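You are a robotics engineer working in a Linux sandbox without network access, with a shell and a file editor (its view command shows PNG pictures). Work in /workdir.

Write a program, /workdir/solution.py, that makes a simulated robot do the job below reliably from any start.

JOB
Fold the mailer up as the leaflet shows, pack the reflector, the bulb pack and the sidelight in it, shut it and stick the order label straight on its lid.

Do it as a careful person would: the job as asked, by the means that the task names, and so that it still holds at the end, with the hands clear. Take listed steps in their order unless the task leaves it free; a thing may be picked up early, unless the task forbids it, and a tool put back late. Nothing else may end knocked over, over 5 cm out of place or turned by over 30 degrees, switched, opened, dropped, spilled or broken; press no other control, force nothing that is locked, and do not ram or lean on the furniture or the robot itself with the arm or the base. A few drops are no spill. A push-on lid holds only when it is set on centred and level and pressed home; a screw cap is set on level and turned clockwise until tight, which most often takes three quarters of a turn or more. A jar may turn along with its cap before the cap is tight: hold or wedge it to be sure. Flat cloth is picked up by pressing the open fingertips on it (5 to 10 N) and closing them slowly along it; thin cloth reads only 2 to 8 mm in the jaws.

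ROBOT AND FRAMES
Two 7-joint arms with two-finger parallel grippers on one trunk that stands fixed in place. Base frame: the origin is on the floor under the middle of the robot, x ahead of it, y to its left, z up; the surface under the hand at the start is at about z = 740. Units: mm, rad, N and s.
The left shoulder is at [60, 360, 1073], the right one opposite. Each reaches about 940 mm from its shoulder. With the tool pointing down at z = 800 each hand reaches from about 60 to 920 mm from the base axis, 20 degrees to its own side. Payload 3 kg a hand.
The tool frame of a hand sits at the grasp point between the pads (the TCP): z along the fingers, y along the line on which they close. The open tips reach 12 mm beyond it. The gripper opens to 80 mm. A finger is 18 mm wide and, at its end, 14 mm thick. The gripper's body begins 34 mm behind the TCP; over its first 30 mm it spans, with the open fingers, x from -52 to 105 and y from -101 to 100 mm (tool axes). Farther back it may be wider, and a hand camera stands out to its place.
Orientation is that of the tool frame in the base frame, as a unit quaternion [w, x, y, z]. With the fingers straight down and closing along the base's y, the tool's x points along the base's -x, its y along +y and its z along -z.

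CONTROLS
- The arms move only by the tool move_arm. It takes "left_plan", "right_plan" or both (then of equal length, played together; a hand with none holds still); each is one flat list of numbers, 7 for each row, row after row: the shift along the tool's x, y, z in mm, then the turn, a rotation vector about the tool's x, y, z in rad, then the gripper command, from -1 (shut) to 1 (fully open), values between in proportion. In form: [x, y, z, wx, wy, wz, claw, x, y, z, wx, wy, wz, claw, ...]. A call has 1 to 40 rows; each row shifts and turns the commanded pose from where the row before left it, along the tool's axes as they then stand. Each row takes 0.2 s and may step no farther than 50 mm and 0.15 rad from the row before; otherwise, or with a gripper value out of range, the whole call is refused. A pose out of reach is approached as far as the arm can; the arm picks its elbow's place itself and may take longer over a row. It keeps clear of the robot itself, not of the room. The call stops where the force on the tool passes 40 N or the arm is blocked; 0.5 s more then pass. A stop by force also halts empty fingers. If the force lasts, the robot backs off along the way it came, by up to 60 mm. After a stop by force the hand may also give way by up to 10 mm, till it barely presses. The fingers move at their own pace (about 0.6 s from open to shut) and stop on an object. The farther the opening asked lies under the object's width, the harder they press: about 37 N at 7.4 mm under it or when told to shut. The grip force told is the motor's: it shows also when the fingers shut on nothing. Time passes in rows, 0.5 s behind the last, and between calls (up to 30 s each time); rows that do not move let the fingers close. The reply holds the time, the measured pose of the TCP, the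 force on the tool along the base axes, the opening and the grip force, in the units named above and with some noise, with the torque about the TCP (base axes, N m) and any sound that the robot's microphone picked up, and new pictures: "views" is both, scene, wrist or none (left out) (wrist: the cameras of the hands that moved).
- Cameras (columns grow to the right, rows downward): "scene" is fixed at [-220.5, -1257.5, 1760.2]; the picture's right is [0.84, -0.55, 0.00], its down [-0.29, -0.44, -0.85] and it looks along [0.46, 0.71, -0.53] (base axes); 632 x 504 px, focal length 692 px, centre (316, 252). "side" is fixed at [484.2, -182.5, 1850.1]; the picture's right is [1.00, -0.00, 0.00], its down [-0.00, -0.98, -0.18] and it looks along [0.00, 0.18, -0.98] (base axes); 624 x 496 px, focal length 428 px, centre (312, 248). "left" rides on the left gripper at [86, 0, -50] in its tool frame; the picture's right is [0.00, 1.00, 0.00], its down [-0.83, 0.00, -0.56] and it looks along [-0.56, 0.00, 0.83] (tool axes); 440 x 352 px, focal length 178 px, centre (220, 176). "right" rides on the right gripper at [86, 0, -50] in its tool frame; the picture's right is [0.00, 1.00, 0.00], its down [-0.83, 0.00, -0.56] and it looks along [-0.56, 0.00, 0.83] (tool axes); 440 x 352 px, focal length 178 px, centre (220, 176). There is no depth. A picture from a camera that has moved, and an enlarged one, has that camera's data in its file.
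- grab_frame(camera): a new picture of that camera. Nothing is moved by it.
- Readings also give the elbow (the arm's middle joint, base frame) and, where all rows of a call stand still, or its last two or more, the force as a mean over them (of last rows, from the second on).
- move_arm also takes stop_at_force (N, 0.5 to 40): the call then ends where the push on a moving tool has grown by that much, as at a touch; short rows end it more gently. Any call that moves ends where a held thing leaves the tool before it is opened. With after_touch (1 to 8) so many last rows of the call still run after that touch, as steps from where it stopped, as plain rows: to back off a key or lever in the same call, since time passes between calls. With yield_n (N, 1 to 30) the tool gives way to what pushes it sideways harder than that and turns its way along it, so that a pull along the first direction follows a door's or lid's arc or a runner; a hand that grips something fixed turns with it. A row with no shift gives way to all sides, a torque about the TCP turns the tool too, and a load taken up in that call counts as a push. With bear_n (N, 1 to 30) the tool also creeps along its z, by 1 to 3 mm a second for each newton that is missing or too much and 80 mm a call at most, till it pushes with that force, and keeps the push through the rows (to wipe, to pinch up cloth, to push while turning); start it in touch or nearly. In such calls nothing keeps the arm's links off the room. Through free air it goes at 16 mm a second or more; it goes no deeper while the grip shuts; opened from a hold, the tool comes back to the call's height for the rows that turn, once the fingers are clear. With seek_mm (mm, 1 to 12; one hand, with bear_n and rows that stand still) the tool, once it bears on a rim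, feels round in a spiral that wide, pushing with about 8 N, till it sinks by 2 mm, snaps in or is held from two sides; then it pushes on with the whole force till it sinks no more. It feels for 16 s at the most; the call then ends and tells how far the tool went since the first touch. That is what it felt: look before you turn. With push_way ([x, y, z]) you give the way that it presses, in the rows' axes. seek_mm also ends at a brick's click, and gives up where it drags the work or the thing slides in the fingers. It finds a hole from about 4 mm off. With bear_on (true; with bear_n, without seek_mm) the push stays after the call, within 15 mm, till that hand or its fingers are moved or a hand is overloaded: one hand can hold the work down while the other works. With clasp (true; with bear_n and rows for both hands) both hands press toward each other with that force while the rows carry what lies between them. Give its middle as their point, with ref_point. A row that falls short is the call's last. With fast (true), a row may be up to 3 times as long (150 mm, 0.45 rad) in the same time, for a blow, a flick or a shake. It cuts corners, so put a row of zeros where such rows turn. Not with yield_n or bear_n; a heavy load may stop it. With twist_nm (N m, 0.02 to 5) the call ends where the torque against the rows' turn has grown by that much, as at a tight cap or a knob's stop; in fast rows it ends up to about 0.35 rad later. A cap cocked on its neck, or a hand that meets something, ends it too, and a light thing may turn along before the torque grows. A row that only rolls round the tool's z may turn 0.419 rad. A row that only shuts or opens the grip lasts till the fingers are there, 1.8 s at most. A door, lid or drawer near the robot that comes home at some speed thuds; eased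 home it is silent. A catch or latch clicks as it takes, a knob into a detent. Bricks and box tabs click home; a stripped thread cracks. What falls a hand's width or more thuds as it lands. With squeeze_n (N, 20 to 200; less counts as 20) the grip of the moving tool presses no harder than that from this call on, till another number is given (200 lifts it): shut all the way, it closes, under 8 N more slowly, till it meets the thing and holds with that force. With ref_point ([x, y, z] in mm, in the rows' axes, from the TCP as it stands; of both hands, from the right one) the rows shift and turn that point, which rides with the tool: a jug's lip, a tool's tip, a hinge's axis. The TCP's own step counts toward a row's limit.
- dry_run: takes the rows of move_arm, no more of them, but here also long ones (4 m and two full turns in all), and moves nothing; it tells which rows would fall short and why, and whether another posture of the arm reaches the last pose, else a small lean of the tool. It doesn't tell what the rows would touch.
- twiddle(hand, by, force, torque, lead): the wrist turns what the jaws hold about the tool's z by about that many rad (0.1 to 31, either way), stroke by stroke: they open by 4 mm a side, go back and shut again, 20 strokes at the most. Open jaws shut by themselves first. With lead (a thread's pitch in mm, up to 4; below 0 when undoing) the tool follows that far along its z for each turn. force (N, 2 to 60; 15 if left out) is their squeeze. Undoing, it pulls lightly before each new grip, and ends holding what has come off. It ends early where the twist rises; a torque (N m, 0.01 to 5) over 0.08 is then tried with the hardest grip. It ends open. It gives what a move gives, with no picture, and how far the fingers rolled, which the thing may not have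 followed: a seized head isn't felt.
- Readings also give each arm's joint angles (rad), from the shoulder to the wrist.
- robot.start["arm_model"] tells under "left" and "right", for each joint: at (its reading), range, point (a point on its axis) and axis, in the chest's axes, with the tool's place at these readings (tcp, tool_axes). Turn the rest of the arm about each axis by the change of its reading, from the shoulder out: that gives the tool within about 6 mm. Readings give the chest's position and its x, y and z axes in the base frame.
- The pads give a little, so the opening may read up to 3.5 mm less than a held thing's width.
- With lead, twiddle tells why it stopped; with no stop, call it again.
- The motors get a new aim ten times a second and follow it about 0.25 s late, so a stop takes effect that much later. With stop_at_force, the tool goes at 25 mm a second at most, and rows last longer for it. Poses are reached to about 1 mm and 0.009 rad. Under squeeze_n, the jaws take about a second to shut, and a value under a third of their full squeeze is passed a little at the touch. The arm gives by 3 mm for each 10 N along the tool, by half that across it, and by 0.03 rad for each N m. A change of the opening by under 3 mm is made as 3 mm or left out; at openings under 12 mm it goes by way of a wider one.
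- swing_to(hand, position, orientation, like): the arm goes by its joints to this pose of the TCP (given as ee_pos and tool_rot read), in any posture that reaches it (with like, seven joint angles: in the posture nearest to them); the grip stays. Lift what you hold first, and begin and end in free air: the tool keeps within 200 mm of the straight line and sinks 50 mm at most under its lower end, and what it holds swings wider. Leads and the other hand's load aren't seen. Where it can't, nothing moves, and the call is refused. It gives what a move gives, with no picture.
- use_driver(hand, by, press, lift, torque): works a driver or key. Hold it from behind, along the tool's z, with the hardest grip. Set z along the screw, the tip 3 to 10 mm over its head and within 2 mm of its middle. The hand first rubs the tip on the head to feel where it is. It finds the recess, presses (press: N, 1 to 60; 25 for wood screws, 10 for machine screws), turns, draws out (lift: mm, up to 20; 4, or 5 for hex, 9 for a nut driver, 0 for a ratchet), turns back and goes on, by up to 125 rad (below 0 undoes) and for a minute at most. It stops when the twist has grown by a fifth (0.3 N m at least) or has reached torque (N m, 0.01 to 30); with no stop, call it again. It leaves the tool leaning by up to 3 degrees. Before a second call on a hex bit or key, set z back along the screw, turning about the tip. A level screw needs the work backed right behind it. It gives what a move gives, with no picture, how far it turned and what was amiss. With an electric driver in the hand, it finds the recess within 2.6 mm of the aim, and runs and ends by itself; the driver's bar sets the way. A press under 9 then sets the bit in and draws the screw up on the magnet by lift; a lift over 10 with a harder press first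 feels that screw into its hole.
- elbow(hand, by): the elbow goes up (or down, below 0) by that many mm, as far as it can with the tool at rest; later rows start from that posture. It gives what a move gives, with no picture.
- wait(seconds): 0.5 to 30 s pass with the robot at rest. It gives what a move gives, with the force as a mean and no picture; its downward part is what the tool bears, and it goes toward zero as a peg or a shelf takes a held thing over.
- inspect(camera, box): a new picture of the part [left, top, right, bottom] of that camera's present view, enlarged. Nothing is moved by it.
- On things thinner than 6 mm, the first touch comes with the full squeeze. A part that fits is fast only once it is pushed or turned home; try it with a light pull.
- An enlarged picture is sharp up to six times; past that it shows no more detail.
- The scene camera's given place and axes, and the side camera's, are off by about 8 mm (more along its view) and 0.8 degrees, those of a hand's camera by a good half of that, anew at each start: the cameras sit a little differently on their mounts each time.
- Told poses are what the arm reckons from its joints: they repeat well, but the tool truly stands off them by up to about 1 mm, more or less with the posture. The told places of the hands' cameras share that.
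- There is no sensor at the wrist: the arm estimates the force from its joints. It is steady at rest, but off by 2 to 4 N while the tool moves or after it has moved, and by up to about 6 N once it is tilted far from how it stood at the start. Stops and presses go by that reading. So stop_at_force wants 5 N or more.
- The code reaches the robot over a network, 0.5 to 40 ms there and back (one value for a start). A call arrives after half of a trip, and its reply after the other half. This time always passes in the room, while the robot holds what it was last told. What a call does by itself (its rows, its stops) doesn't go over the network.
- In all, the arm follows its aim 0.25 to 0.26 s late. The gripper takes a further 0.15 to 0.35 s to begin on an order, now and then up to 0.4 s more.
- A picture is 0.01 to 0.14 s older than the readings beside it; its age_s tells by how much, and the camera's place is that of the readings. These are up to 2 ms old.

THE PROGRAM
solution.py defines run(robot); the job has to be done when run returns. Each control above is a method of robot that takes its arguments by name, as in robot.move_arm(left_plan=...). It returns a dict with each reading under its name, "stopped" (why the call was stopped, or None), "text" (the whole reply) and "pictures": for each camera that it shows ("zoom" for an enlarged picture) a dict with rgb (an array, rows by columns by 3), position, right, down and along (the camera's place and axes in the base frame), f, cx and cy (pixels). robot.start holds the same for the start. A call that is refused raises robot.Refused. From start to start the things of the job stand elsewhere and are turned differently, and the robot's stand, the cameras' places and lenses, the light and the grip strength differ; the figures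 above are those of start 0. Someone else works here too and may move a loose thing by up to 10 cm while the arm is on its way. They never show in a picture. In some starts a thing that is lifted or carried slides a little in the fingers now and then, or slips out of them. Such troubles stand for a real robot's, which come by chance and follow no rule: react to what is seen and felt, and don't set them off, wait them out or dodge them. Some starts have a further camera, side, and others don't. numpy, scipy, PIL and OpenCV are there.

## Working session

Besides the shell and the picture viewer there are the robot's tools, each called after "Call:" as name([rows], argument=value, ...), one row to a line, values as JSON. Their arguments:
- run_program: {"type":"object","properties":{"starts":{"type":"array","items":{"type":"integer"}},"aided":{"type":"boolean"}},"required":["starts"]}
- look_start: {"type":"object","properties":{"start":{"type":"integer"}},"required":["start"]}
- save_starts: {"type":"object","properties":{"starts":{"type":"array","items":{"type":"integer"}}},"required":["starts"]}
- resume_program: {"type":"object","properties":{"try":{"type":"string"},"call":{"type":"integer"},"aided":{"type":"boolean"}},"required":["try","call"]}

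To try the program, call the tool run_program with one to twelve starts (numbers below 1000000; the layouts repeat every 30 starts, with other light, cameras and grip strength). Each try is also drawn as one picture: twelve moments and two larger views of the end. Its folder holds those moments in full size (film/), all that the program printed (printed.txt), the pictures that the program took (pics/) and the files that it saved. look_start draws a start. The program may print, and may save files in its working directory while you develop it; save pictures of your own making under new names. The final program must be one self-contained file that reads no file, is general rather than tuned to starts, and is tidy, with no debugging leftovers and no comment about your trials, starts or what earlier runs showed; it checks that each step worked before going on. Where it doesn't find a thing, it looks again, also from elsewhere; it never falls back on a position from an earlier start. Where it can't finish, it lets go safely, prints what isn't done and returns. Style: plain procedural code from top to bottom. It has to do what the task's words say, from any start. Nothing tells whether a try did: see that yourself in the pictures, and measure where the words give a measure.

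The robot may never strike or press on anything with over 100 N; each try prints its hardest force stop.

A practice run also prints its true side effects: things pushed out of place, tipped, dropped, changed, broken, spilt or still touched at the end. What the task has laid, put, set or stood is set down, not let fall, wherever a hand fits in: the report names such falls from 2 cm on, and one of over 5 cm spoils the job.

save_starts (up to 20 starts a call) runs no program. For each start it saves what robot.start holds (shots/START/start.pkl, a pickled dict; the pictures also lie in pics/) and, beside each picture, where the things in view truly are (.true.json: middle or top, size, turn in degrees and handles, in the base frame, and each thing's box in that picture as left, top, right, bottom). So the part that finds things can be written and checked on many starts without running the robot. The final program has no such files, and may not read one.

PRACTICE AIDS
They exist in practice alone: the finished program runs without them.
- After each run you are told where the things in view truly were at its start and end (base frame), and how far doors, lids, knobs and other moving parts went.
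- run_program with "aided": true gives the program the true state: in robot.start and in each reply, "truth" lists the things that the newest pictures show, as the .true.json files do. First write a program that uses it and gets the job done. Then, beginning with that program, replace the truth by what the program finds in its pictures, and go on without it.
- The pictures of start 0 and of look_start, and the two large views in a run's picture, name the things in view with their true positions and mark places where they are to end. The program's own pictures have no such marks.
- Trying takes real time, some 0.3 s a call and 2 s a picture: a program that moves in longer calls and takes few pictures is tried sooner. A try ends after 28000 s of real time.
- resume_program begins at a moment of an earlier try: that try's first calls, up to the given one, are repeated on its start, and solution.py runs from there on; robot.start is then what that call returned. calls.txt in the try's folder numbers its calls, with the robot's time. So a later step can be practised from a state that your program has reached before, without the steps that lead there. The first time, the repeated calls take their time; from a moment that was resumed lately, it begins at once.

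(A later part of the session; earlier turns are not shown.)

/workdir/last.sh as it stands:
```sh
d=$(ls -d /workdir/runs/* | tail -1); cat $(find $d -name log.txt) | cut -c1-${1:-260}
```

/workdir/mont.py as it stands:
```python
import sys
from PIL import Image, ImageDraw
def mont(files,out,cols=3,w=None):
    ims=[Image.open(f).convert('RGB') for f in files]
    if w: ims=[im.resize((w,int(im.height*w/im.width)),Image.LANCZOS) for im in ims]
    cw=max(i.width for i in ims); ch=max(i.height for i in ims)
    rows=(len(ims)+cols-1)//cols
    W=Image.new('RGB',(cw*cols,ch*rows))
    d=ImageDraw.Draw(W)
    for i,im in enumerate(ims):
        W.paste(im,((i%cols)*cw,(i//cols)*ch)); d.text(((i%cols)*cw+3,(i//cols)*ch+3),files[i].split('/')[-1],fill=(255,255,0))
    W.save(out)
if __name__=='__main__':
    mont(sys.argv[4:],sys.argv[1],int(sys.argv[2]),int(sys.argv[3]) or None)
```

```bash
cd /workdir && sh last.sh 330 | tail -42; d=$(ls -d runs/* | tail -1); python3 mont.py tmp/a.png 4 400 $(ls $d/pics/*zoom.png | tail -7)
```

```text
#364 t609 r p 30 -18 116 e -0.0 -1.0 -0.1 F -2 -1 1 w0 
#365 t612 r p 36 -18 85 e 0.1 -0.6 0.3 F -1 0 -1 w0 
    label [14.   2.2 78. ] 0.0 21 [803.0, 833.0]
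#368 t616 l p -2 -1 89 e -0.1 1.1 1.3 F 1 -0 1 w12 
#369 t618 l p -2 -0 69 e 0.5 0.3 -1.5 F 1 0 7 w12 
    label [14.   2.2 78. ] 0.0 33 [803.0, 833.0]
#372 t619 r p 37 -18 84 e -0.2 -0.7 0.6 F -2 -0 -1 w13 
    label [16.   2.3 75. ] 0.0 20 [803.0, 827.0]
#375 t622 r p 80 -18 100 e -0.4 -0.8 0.5 F -3 -1 -0 w13 
    label [18.   2.3 64. ] 1.0 2 [803.0, 806.0]
#378 t625 r p 299 10 143 e 0.4 -0.6 0.4 F -1 -0 -0 w13 
#379 t630 l p 59 -0 100 e 0.9 0.1 0.2 F 1 -1 -1 w12 
    label [54.9  4.  65. ] -1.0 2 [804.0, 806.0]
#382 t634 l p -305 -1 139 e 0.0 -0.7 -0.1 F -0 -1 2 w12 
    label [54.9  4.  65. ] -1.0 2 [804.0, 806.0]
#385 t639 l p -395 -13 278 e 0.1 0.5 -0.4 F -0 1 -2 w79 
#385 t639 r p 405 1 278 e -0.0 0.5 0.4 F 2 -1 0 w80 
    shot#387 ([478.0, -32.0, 741.0], -93.0, 0) lfe=89 liw=88 llw=93 low=90 lwt=91 l=91 rfe=89 riw=92 rlw=89 row=90 rwt=88
{'name': 'order label', 'centre': [479.0, -50.0, 805.0], 'size': [76.0, 58.0, 0.0], 'yaw': -92.0, 'tilt': 2, 'foot_top_z': [804.0, 806.0]}
```

View /workdir/tmp/a.png

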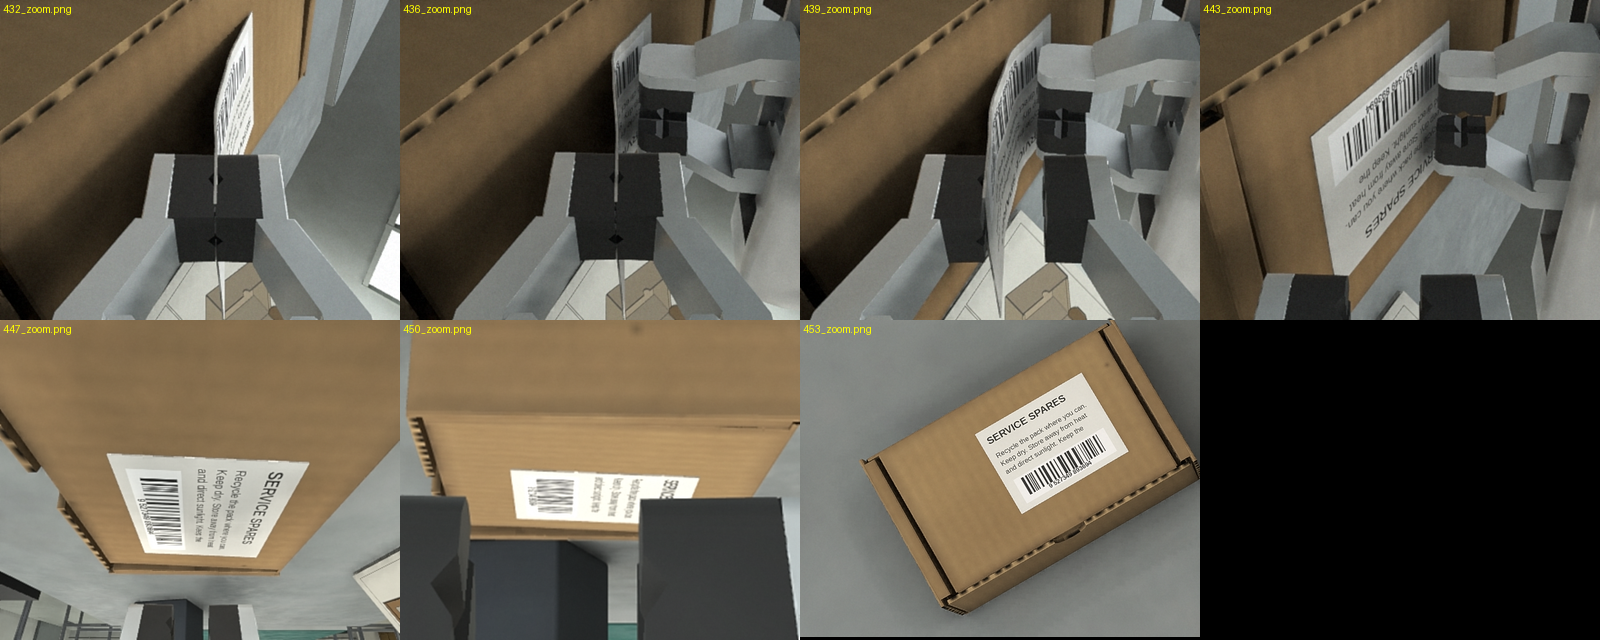

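```bash
cd /workdir; ls; ls src; wc -l src/*; cat mk.sh; cat last.sh
```

```text
__pycache__
geo.py
last.sh
lib0.py
lib1.py
mk.sh
mock.py
mont.py
pics
rect.py
runs
shots
solution.py
src
start0
tmp
core.py
dev.py
main.py
steps.py
  179 src/core.py
   42 src/dev.py
   21 src/main.py
  353 src/steps.py
  595 total
cd /workdir/src; cat core.py dev.py steps.py main.py > ../solution.py; python3 -m pyflakes ../solution.py 2>/dev/null; python3 -m py_compile ../solution.py
d=$(ls -d /workdir/runs/* | tail -1); cat $(find $d -name log.txt) | cut -c1-${1:-260}
```

```bash
cd /workdir; cat src/core.py; cat src/dev.py
```

```text
import re

import cv2
import numpy as np
from scipy.spatial.transform import Rotation

HANDS = ('left', 'right')
SIDE = {'left': 1, 'right': -1}
S = {}


class Trouble(Exception):
    """A step did not work."""


def vec(*numbers):
    return np.array(numbers, float)


def sin(a):
    return np.sin(np.radians(a))


def cos(a):
    return np.cos(np.radians(a))


def wrap(a, middle=0.0, period=360.0):
    return (a - middle + period / 2) % period - period / 2 + middle


def heading(v):
    return np.degrees(np.arctan2(v[1], v[0]))


def rot_x(a):
    return np.array([[1, 0, 0], [0, cos(a), -sin(a)], [0, sin(a), cos(a)]])


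def rot_y(a):
    return np.array([[cos(a), 0, sin(a)], [0, 1, 0], [-sin(a), 0, cos(a)]])


def rot_z(a):
    return np.array([[cos(a), -sin(a), 0], [sin(a), cos(a), 0], [0, 0, 1]])


def attitude(camera, lean=0.0, toward=0.0):
    """Fingers down, the camera at the heading `camera`, the wrist leant by `lean` to the heading `toward`."""
    return rot_z(toward) @ rot_y(lean) @ rot_z(camera - toward) @ np.diag([1.0, -1, -1])


def split_attitude(hand, R):
    """The camera's heading, within the range of this hand's wrist, and the lean as a level vector."""
    lean, toward = np.degrees(np.arccos(np.clip(-R[2, 2], -1, 1))), heading(-R[:, 2])
    upright = rot_z(toward) @ rot_y(-lean) @ rot_z(-toward) @ R
    middle = SIDE[hand] * (120 + 60 * min(1, max(0, SIDE[hand] * lean * sin(toward) / 20)))
    return vec(wrap(heading(upright[:, 0]), middle), lean * cos(toward), lean * sin(toward))


def measured(hand):
    w, x, y, z = S['reading'][hand + '_tool_rot']
    return vec(*S['reading'][hand + '_ee_pos']), Rotation.from_quat([x, y, z, w]).as_matrix()


def force(hand):
    return vec(*S['reading'][hand + '_contact_force'])


def width(hand):
    return S['reading'][hand + '_width']


def order(control, **arguments):
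    S['reading'] = getattr(S['robot'], control)(**arguments)
    S['clicks'] += 'click' in S['reading']['text']
    S['n'] += 1  # DEV
    return S['reading']


def fill_in(hand, way, step, turn):
    """The poses (position, axes, opening) of `way`, with so many between them that each is one row."""
    p0, R0, _ = S['aim'][hand]
    poses = []
    for p1, R1, opening in way:
        spin = Rotation.from_matrix(R0.T @ R1).as_rotvec()
        n = int(max(1, np.ceil(np.linalg.norm(p1 - p0) / step - 1e-6), np.ceil(np.linalg.norm(spin) / turn)))
        poses += [(p0 + (p1 - p0) * t, R0 @ Rotation.from_rotvec(spin * t).as_matrix(), opening)
                  for t in np.arange(1, n + 1) / n]
        p0, R0 = p1, R1
    return poses


def plan_for(hand, poses):
    plan = []
    for (p0, R0, _), (p1, R1, opening) in zip([S['aim'][hand]] + poses, poses):
        plan += [*(R0.T @ (p1 - p0)), *Rotation.from_matrix(R0.T @ R1).as_rotvec(), np.clip(opening / 40 - 1, -1, 1)]
    return [float(x) for x in plan]


def move_both(ways, step=45.0, turn=0.14, slack=15.0, **options):
    """Moves the hands along their ways together; a stop or a pose that is not reached is a Trouble."""
    while ways:
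        ways = {hand: fill_in(hand, way, step, turn) for hand, way in ways.items()}
        count = max(len(way) for way in ways.values())
        ways = {hand: way + way[-1:] * (count - len(way)) for hand, way in ways.items()}
        done = min(count, 40)
        stop = order('move_arm', **options, **{hand + '_plan': plan_for(hand, way[:done]) for hand, way in ways.items()})['stopped']
        row = re.search(r'row (\d+)', stop or '')
        done = min(done, int(row.group(1))) if row else done
        short = False
        for hand, way in ways.items():
            S['aim'][hand] = way[done - 1]
            note(hand)  # DEV
            short = short or np.linalg.norm(measured(hand)[0] - way[done - 1][0]) > slack
        if stop or short:
            for hand, way in ways.items():
                S['aim'][hand] = (*measured(hand), way[done - 1][2])
            if 'left the tool' not in (stop or ''):
                raise Trouble('the arm was stopped: ' + (stop or 'a pose is out of reach'))
        ways = {hand: way[min(done, count - 1):] for hand, way in ways.items() if done < count or stop}


def move(hand, way, **options):
    move_both({hand: way}, **options)


def grip(hand, opening, **options):
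    move(hand, [(*S['aim'][hand][:2], opening)], **options)


def shifted(pose, by, opening=None):
    return pose[0] + vec(*by), pose[1], pose[2] if opening is None else opening


def backed(pose, distance):
    return shifted(pose, -distance * pose[1][:, 2])


def way_over(hand, pose, height):
    """A way up to `height` over the table, across with the wrist turning within its range, and down to `pose`."""
    p0, R0, opening = S['aim'][hand]
    a, b = (vec(p[0], p[1], max(p[2], S['table'] + height)) for p in (p0, pose[0]))
    start, end = split_attitude(hand, R0), split_attitude(hand, pose[1])
    n = int(max(np.linalg.norm(b - a) / 42, np.linalg.norm(end - start) / 7.2)) + 1
    way = [(a, R0, opening)]
    for t in np.arange(1, n + 1) / n:
        camera, *lean = start + (end - start) * t
        way.append((a + (b - a) * t, attitude(camera, np.hypot(*lean), heading(lean)), pose[2]))
    return way + [pose]


def travel(hand, pose, height=120.0):
    move(hand, way_over(hand, pose, height))
    S['aim'][hand] = (*measured(hand), pose[2])


def rest_pose(hand):
    return vec(470, 400 * SIDE[hand], S['table'] + 290), attitude(180), 80


def rest(*hands):
    move_both({hand: way_over(hand, rest_pose(hand), 290) for hand in hands})


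def on_mailer(point, R, opening, finger=(0, 0, 12), side=1):
    """The pose that puts the tool's point `finger` at `point` of the mailer's frame; side -1 mirrors it."""
    x, y, yaw = S['mailer']
    p = vec(*point) - R @ vec(*finger)
    if side < 0:
        p, R = p * vec(-1, 1, 1), np.diag([-1.0, 1, 1]) @ R @ np.diag([1.0, -1, 1])
    return vec(x, y, S['table']) + rot_z(yaw) @ p, rot_z(yaw) @ R, opening


def along(table, step):
    """The rows of `table`, filled in so that its first column goes in steps of `step` at the most."""
    table = np.array(table, float)
    keys = np.linspace(table[0, 0], table[-1, 0], int(np.ceil((table[-1, 0] - table[0, 0]) / step)) + 1)
    return np.stack([np.interp(keys, table[:, 0], column) for column in table.T], 1)


LOG = open('log.txt', 'w')
def log(*a): print(*a, file=LOG, flush=True)
def note(h):
    r = S['reading']; p, R = measured(h)
    ex = [l for l in r['text'].split('\n') if not (l.startswith(('left_', 'right_', 'chest', 't:', 'truth', 'stopped in', 'stops so')) or 'allow a turn' in l)]
    x, y, yaw = S.get('mailer', (0, 0, 0)); Q = rot_z(-yaw)
    q = Q @ (p + 12 * R[:, 2] - vec(x, y, S['table'])); F = Q @ force(h); e = Q @ (S['aim'][h][0] - p)
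    f = lambda v: ' '.join('%.0f' % x for x in v); g = lambda v: ' '.join('%.1f' % x for x in v)
    if S.get('quiet') and not r['stopped'] and not ex and np.linalg.norm(F) < 5: return
    log(f"#{S['n']} t{r['t']:.0f} {h[0]} p {f(q)} e {g(e)} F {f(F)} w{width(h):.0f}", (r['stopped'] or '')[:75], *[e[:200] for e in ex])
def truth(cams=('side',)):
    T = {}
    for c in cams:
        S['n'] += 1
        T.update({t['name']: t for t in S['robot'].grab_frame(camera=c).get('truth', [])})
    return T
SHORT = lambda n: ''.join(w[0] for w in n.split()[1:])
def angles(cams=('side',), tag=''):
    T = truth(S.get('watch', cams)); m = T.get('mailer')
    log('   ', tag, m and (m['centre'], m['yaw'], m['tilt']), ' '.join(f"{SHORT(n)}={t['now']:.0f}" for n, t in sorted(T.items()) if 'now' in t and abs(t['now']) > 1.5))
    return T
def exact(T):
    m = T['mailer']; yaw = m['yaw']; c = vec(*m['centre'][:2])
    S['mailer'] = (c[0], c[1], yaw)
def zoom_at(cam, P, half):
    c = S['cams'][cam]
    d = np.array(P, float) - np.array(c['position']); z = d @ np.array(c['along'])
    u = c['cx'] + c['f'] * (d @ np.array(c['right'])) / z; v = c['cy'] + c['f'] * (d @ np.array(c['down'])) / z
    r = c['f'] * half / z; H, W = c['rgb'].shape[:2]; S['n'] += 1
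    return S['robot'].inspect(camera=cam, box=[float(b) for b in [max(0, u - r * 1.25), max(0, v - r), min(W, u + r * 1.25), min(H, v + r)]])
def shot(cam='scene', at=(0, 0, 60), half=170):
    if cam not in S['cams']:
        S['n'] += 1; S['cams'][cam] = S['robot'].grab_frame(camera=cam)['pictures'][cam]
    r = zoom_at(cam, on_mailer(at, np.eye(3), 0, (0, 0, 0))[0], half)
    T = {t['name']: t for t in r.get('truth', [])}; m = T.get('mailer')
    log(f"    shot#{S['n']}", m and (m['centre'], m['yaw'], m['tilt']), ' '.join(f"{SHORT(n)}={t['now']:.0f}" for n, t in sorted(T.items()) if 'now' in t and abs(t['now']) > 1.5))
    return T
def begin(robot, n=0):
    S.update(clicks=0, robot=robot, reading=robot.start, n=n, table=740.0, cams={k: v for k, v in robot.start.get('pictures', {}).items() if k in ('scene', 'side')})
    S['aim'] = {h: (*measured(h), width(h)) for h in HANDS}
```

```bash
cd /workdir; cat src/steps.py
```

```text
def press_down(hand, point, R, opening, height=120.0, side=1):
    """Presses the fingertips on the card at `point`, which holds the mailer on the table."""
    lowest = vec(6 * -np.sign(round(R[2, 0], 2)), 0, 9)
    touch = on_mailer((*point, 6), R, opening, lowest, side)
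    travel(hand, shifted(touch, (0, 0, 8)), height)
    move(hand, [shifted(touch, (0, 0, -4))], step=2)


def withdraw(hand, height=130.0):
    """Lifts the hand off the work and takes it out to its own side."""
    p, R, opening = S['aim'][hand]
    z = max(p[2] + 10, S['table'] + height)
    aside = vec(np.clip(p[0], 480, 650), S['mailer'][1] + 310 * SIDE[hand], z)
    move(hand, [(p + vec(0, 0, 10), R, opening), (vec(p[0], p[1], z), R, opening), (aside, R, opening)])


def inner_corner(R, inward, opening=80):
    """The outer tip corner of the finger that stands toward `inward`, in tool axes."""
    return vec(0, np.sign(R[:, 1] @ vec(*inward)) * (opening / 2 + 13.5), 12)


def fold_front_wall():
    press_down('left', (25, 26), attitude(270, 42, 90), 50)

    def at(y, z, lean=0.0):
        R = attitude(180, lean, 270)
        return on_mailer((-50, y, z), R, 80, inner_corner(R, (0, 1, 0)))

    travel('right', at(-121, 8))
    move('right', [at(-119, 0.3), at(-111.5, 0.3)], step=2.5)
    arc = along([(3, 60.5, 0), (60, 60, 0), (100, 59.5, 12), (125, 61, 14), (147, 62.5, 14)], 4)
    move('right', [at(-51.5 - r * cos(a) + 1.2 * sin(a), 1.5 + r * sin(a) - 1.2 * cos(a), lean) for a, r, lean in arc])
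    angles()  # DEV
    order('wait', seconds=8)
    move('right', [at(-10, 60, 14), at(-60, 80, 8), at(-90, 90)], step=15)
    withdraw('left')


def lift_flap_edge():
    press_down('right', (35, 172), attitude(90, 42, 270), 50)
    R = attitude(180)

    def at(y, z):
        return on_mailer((-38, y, z), R, 80, inner_corner(R, (0, -1, 0)))

    travel('left', at(277, 8))
    move('left', [at(275, 0.6), at(267, 0.6)], step=2.5)
    move('left', [at(214.2 + 53 * cos(a) + 1.2 * sin(a), 1.5 + 53 * sin(a) - 1.2 * cos(a)) for a in range(4, 53, 4)])
    angles()  # DEV
    order('wait', seconds=3)
    move('left', [at(265, 44), at(285, 40)], step=6)
    withdraw('right')


def raise_back_wall():
    if 'skip' not in S: press_down('right', (-188, 0), attitude(180), 66)

    def under(x, y, z, lean):
        return on_mailer((x, y, z), attitude(90, lean, 90), 12, (-9, 0, 12))

    if 'skip' not in S:  # DEV
      travel('left', under(-30, 286, 12, 22))
      move('left', [under(-30, 277, 9, 24), under(-30, 260, 9, 24)], step=6)
    lift = along([(0, 260, 9, 24), (2, 257, 18, 33), (5, 251, 36, 43), (8, 243, 56, 52), (11, 232, 70, 58)], 1)
    slide = along([(0, 232, 70, 58), (9, 202, 74, 61), (18, 180, 87, 68), (27, 158, 94, 72), (36, 136, 90, 70),
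                   (45, 112, 80, 64), (54, 90, 68, 58), (60, 74, 61, 53)], 1)
    arc = along([(72, 60, 50), (85, 56, 44), (100, 55, 33), (120, 55, 22), (143, 55, 12)], 4)
    way = [under(-30, *row[1:]) for row in lift]
    way += [under(-55 + 22 * abs((k + 1) % 6 - 3), y, z, lean) for k, y, z, lean in slide]
    way += [under(0, 51.5 + r * cos(a), r * sin(a), lean) for a, r, lean in arc]
    for a, b in ((0, 12), (12, 22), (22, 31), (31, 40), (40, 49), (49, 58), (58, 73), (73, 199)):
        move('left', way[a:b]); angles()
    order('wait', seconds=8)
    move('left', way[-1:72:-2])
    angles()  # DEV
    withdraw('right')


def other(hand):
    return HANDS[1 - HANDS.index(hand)]


def leant(camera, x, y):
    return attitude(camera, np.hypot(x, y), heading((x, y)))


def wall_grip(hand, opening, z=45.0, y=0.0, tilt=0.0):
    """The hold on the front wall, which leans out a little; `tilt` lifts the far end of the mailer."""
    edge = vec(88.2, 0, 0)
    point = edge + rot_y(tilt) @ (vec(55, y - 53.5, z) - edge)
    return on_mailer(point, rot_y(tilt) @ rot_x(2.6) @ attitude(0, 25, 0), opening, side=-SIDE[hand])


def take_front_wall(hand):
    travel(hand, backed(wall_grip(hand, 40, y=-3), 40), 150)
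    move(hand, [wall_grip(hand, 40, y=-3), wall_grip(hand, 0, y=-1), wall_grip(hand, 0, y=-1), wall_grip(hand, 0)], step=15)


def carry(hand, goal):
    """Slides the mailer, held by its front wall, to the place (x, y, yaw)."""
    start = vec(*S['mailer'])
    n = int(max(np.linalg.norm(goal[:2] - start[:2]) / 15, abs(goal[2] - start[2]) / 5)) + 1
    way = []
    for t in np.arange(n + 1) / n:
        S['mailer'] = tuple(start + (goal - start) * t)
        way.append(wall_grip(hand, 0, 46.5))
    move(hand, way + [wall_grip(hand, 0, 43)])


def fold_front_ear(hand):
    side = -SIDE[hand]

    def at(a, z=26.0):
        off = 1.5 + 9 * abs(cos(a)) + 6.75 * abs(sin(a))
        point = (85 + 30 * cos(a) + off * sin(a), -51.5 + 30 * sin(a) - off * cos(a), z)
        R = attitude(270)
        return on_mailer(point, R, 80, vec(0, 46.75 * np.sign(R[:, 1] @ vec(-1, 0, 0)), 12), side)

    travel(hand, at(-35, 80), 130)
    move(hand, [at(-35)] + [at(a) for a in range(-25, 156, 10)], step=20)
    angles()  # DEV
    order('wait', seconds=8)
    move(hand, [at(140), at(125), at(110), at(95), at(95, 90)], step=20)
    angles()  # DEV


def fold_back_ear(hand, behind):
    side = -SIDE[hand]
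    table = [(-10, 1, 36, -8, 124, 72 + behind, 36), (15, -8, 38, -3, 127, 56 + behind / 2, 38), (40, -16, 41, 2, 119, 39, 41),
             (65, -50, 40, -13, 108, 30, 41), (90, -83, 40, -29, 92, 29, 41), (125, -100, 46, -31, 72, 26, 42), (158, -98, 37, -32, 57, 36, 38)]
    way = [on_mailer(row[4:], leant(*row[1:4]), 63, (0, -38.25, 12), side) for row in along(table, 5)]
    travel(hand, shifted(way[0], (0, SIDE[hand] * 70, 10), 80), 200)
    move(hand, [shifted(way[0], (0, 0, 0), 80)], step=20)
    move(hand, way, step=20)
    angles()  # DEV
    order('wait', seconds=8)
    move(hand, way[-1:18:-2])
    angles()  # DEV
    withdraw(hand, 200)


def fold_side_wall(hand):
    holder = other(hand)

    def at(x, z, camera, lean, opening):
        """The inner finger's tip at (x, z)."""
        return on_mailer((x, -8, z), rot_x(8 * (camera - 180) / 90) @ attitude(camera, lean, 0), opening, (0, opening / 2, 12), -SIDE[hand])

    def astride(z, lean, opening):
        """The outer finger's tip on the outer wall at the height z."""
        return on_mailer((90.3, -8, z), rot_x(8) @ attitude(270, lean, 0), opening, (0, -opening / 2, 12), -SIDE[hand])

    if not S.pop('skip', 0):  # DEV
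      travel(hand, at(245, 20, 180, 48, 0), 240)
      move(holder, [wall_grip(holder, 0, tilt=7)], turn=0.03)
    angles()  # DEV
    move(hand, [at(235, 11, 180, 48, 0), at(202, 11, 180, 48, 0)], step=12)
    move_both({hand: [at(202 - k, 11 + 5.5 * k, 180, 49, 0) for k in range(1, 6)],
               holder: [wall_grip(holder, 0, 45 - 0.4 * k, tilt=7 - 1.4 * k) for k in range(1, 6)]})
    angles()  # DEV
    curl = along([(0, 197, 38, 180, 50, 0), (4, 178, 64, 180, 50, 0), (8, 157, 84, 200, 50, 0), (14, 135, 93, 240, 50, 0),
                  (19, 110, 96, 270, 50, 0), (23, 90, 99, 270, 50, 49), (27, 59, 93, 270, 50, 49)], 1)
    move(hand, [at(*row[1:]) for row in curl])
    angles()  # DEV
    let_go_front_wall(holder)
    angles()  # DEV
    push_lid_upright(holder)
    roll = along([(0, 55, 50, 49), (6, 42, 35, 45), (11, 37, 20, 38), (15, 32, 8, 30.5), (18, 29, 0, 23)], 1)
    way = [astride(*row[1:]) for row in roll]
    move(hand, way[:14])
    order('wait', seconds=5)
    move(hand, way[14:])
    for z in (21, 19.5, 18):
        clicks = S['clicks']
        move(hand, [astride(z, 0, 22)], step=2)
        angles()  # DEV
        move(hand, [astride(z, 0, opening) for opening in (19, 16, 13, 10)])
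        angles()  # DEV
        grip(hand, 0)
        angles()  # DEV
        grip(hand, 16)
        angles()  # DEV
        if S['clicks'] > clicks:
            break
    move(hand, [backed(S['aim'][hand], 70)[:2] + (22,)], step=15)
    move(holder, [shifted(S['aim'][holder], (20, 0, 70))])
    angles()  # DEV


def let_go_front_wall(hand):
    move(hand, [wall_grip(hand, 30, 44)] * 4 + [backed(wall_grip(hand, 30), 45)], step=15)


def push_lid_upright(hand):
    """Pushes the back wall upright by the flap, so that its ears pass under the tops of the side walls."""
    def at(y, z):
        return on_mailer((15, y, z), attitude(0, 25, 0), 0, side=-SIDE[hand])

    travel(hand, at(185, 240), 250)
    move(hand, [at(185, 172), at(150, 178), at(100, 186), at(60, 188), at(44, 188)], step=12)
    angles()  # DEV


GOODS = {'reflector': (90, 36), 'bulb pack': (70, 44), 'sidelight': (70, 36)}


def take_good(name, place):
    x, y, yaw = place
    R = attitude(wrap(yaw, 150, 180))
    travel('left', (vec(x, y, S['table'] + 20) + 8 * R[:, 0], R, GOODS[name][1] + 22), 90)
    grip('left', 0)


def put_in(name, x, y, z, lean):
    def at(x, y, z, lean=0.0, opening=0):
        return on_mailer((x, y - 8, z), rot_y(lean) @ attitude(270), opening)

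    opening = GOODS[name][1] + 5
    travel('left', at(-250, -15, 32), 44)
    travel('left', at(x, -15, 90, lean), 102)
    move('left', [at(x, y, 88, lean), at(x, y, z, lean)], step=12)
    angles()  # DEV
    move('left', [at(x, y, z, lean, opening)] * 3 + [at(x, y, 90, lean, opening), at(x, -15, 92, lean, opening)], step=20)
    goods()  # DEV
    travel('left', at(-250, -15, 92, 0, 80), 104)


def from_side(hand, point, opening, finger):
    return on_mailer(point, attitude(180, 77, 0), opening, finger, -SIDE[hand])


def hold_box(hand):
    """Presses the fingertips on the top of the side wall."""
    touch = from_side(hand, (86, -10, 66), 44, (-9, 0, 12))
    travel(hand, shifted(touch, (0, 35 * SIDE[hand], 12)), 130)
    move(hand, [shifted(touch, (0, 0, 5))], step=12)
    move(hand, [shifted(touch, (0, 0, -2.5))], step=2.5)


def let_go_box(hand):
    p, R, opening = S['aim'][hand]
    move(hand, [(p + vec(0, 0, 8), R, opening), (p + vec(0, 70 * SIDE[hand], 30), R, opening)], step=20)


def lean_lid_back(hand):
    def at(y, z):
        return on_mailer((15, y, z), attitude(0, 25, 0), 0, side=-SIDE[hand])

    travel(hand, at(-35, 225), 240)
    move(hand, [at(-35, 192), at(20, 196), at(62, 196)], step=10)
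    angles()  # DEV
    order('wait', seconds=5)
    move(hand, [at(0, 196), at(-10, 240)], step=15)
    angles()  # DEV


def fold_wing(hand):
    def at(a, r, opening):
        corner = opening / 2 + 13.5 * (a < 90)
        point = (77.2 + r * cos(a) + 1.5 * sin(a), 54 - r * sin(a) + 1.5 * cos(a), 98)
        R = attitude(180, 77, 0)
        return from_side(hand, point, opening, (0, corner * np.sign(R[:, 1] @ vec(0, -1, 0)), 12))

    out = along([(-25, 36, 40), (85, 36, 40)], 10)
    back = along([(95, 24, 40), (115, 30, 34), (135, 32, 26), (155, 32, 16.5)], 5)
    first = at(*out[0])
    travel(hand, shifted(first, (0, 50 * SIDE[hand], 10)), 130)
    move(hand, [at(*row) for row in out], step=20)
    angles()  # DEV
    move(hand, [at(*row) for row in back])
    angles()  # DEV
    order('wait', seconds=8)
    move(hand, [at(*row[:2], row[2] + 6) for row in back[::-2]] + [backed(at(*back[0][:2], 46), 50)], step=15)
    angles()  # DEV


def over_lid(hand, y, z, lean, opening, depth=12):
    """The hand astride lid and flap, with the point `depth` of its rear finger's face at (y, z)."""
    return on_mailer((12, y, z), rot_x(lean) @ attitude(0), opening, (0, -opening / 2, depth), -SIDE[hand])


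def fold_flap(hand):
    """Presses the flap over with the palm, while the fingers keep it from slipping away."""
    travel(hand, over_lid(hand, 85, 240, 0, 80), 250)
    press = [over_lid(hand, y, z, 0, opening, -34) for y, z, opening in ((85, 222, 80), (72, 205, 80), (58, 180, 80), (54, 167, 80), (54, 167, 63))]
    move(hand, press, step=8)
    angles()  # DEV
    tilt = [over_lid(hand, 53.5, 166.5, lean, 63, -34) for lean in range(6, 49, 6)]
    move(hand, tilt)
    angles()  # DEV
    order('wait', seconds=8)
    move(hand, tilt[::-1] + [over_lid(hand, 55, 170, 0, 80, -34)])
    angles()  # DEV


def shut_lid(hand):
    opening = 44

    def push(lid, reach, lean):
        """The rear fingertip on the lid."""
        return over_lid(hand, *(vec(51.5, 64.5) + rot_z(lid)[:2, :2] @ vec(1.0, reach)), lean, opening)

    def tuck(lid, flap):
        """The front fingertip on the flap, and the rear one just over the lid."""
        tip = vec(0, 99.7) + rot_z(flap)[:2, :2] @ vec(1.0, 30)
        lean = max(0, lid - np.degrees(np.arccos((2.0 - tip[0]) / opening)))
        y, z = vec(51.5, 64.5) + rot_z(lid)[:2, :2] @ tip + opening * vec(cos(lean), sin(lean))
        return over_lid(hand, y, z, lean, opening)

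    first = tuck(0, 78)
    move(hand, [shifted(S['aim'][hand], (0, 0, 62)), shifted(first, (0, 0, 12)), shifted(first, (0, 0, 12))], step=20)
    for part in ([(0, 78), (10, 90), (34, 96)], [(34, 96), (50, 113)], [(50, 113), (58, 113), (66, 109)]):
        move(hand, [tuck(*row) for row in along(part, 2.5)])
        angles()  # DEV
    move(hand, [push(*row) for row in along([(67, 60, 19), (72, 60, 12), (78, 60, 2), (87, 60, -8)], 1.5)])
    angles()  # DEV
    for press in (0, 1.5, 3):
        move(hand, [shifted(push(90, 60, -8), (0, 0, -press))], step=2)
        angles()  # DEV
    move(hand, [shifted(push(90, 60, -8), (0, 0, 60))], step=5)
    angles()  # DEV


def label_grip(place, opening, shift=(0, 0, 0)):
    """The pinch on the near right corner of the label, which lies at `place` (x, y, z, yaw)."""
    R = rot_z(place[3]) @ attitude(270, 59, 0)
    return vec(*place[:3]) + rot_z(place[3]) @ (vec(22, -19, 0) + vec(*shift)) - 12 * R[:, 2], R, opening


def stick_label():
    def held(x, z, opening=0):
        return on_mailer((x, -19, 66 + z), attitude(270, 59, 0), opening)

    def press(x, z):
        return on_mailer((x, 0, 66 + z), attitude(180, 25, 180), 12, (9, 0, 12))

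    travel('right', held(30, 50), 140)
    move('right', [held(30.5, 35), held(34, 26), held(36.5, 19)], step=3)
    lab()  # DEV
    travel('left', press(-10, 20), 140)
    move('left', [press(-10, 4), press(-10, -2)], step=4)
    lab()  # DEV
    move('right', [held(36.5, 19, 13)] * 4)
    lab()  # DEV
    move('right', [held(56, 22, 13), held(80, 34, 13)], step=4)
    lab()  # DEV
    withdraw('right', 150)
    move('left', [press(52, -2), press(52, 30)], step=4)
    lab()  # DEV
    withdraw('left', 150)
    lab()  # DEV
```

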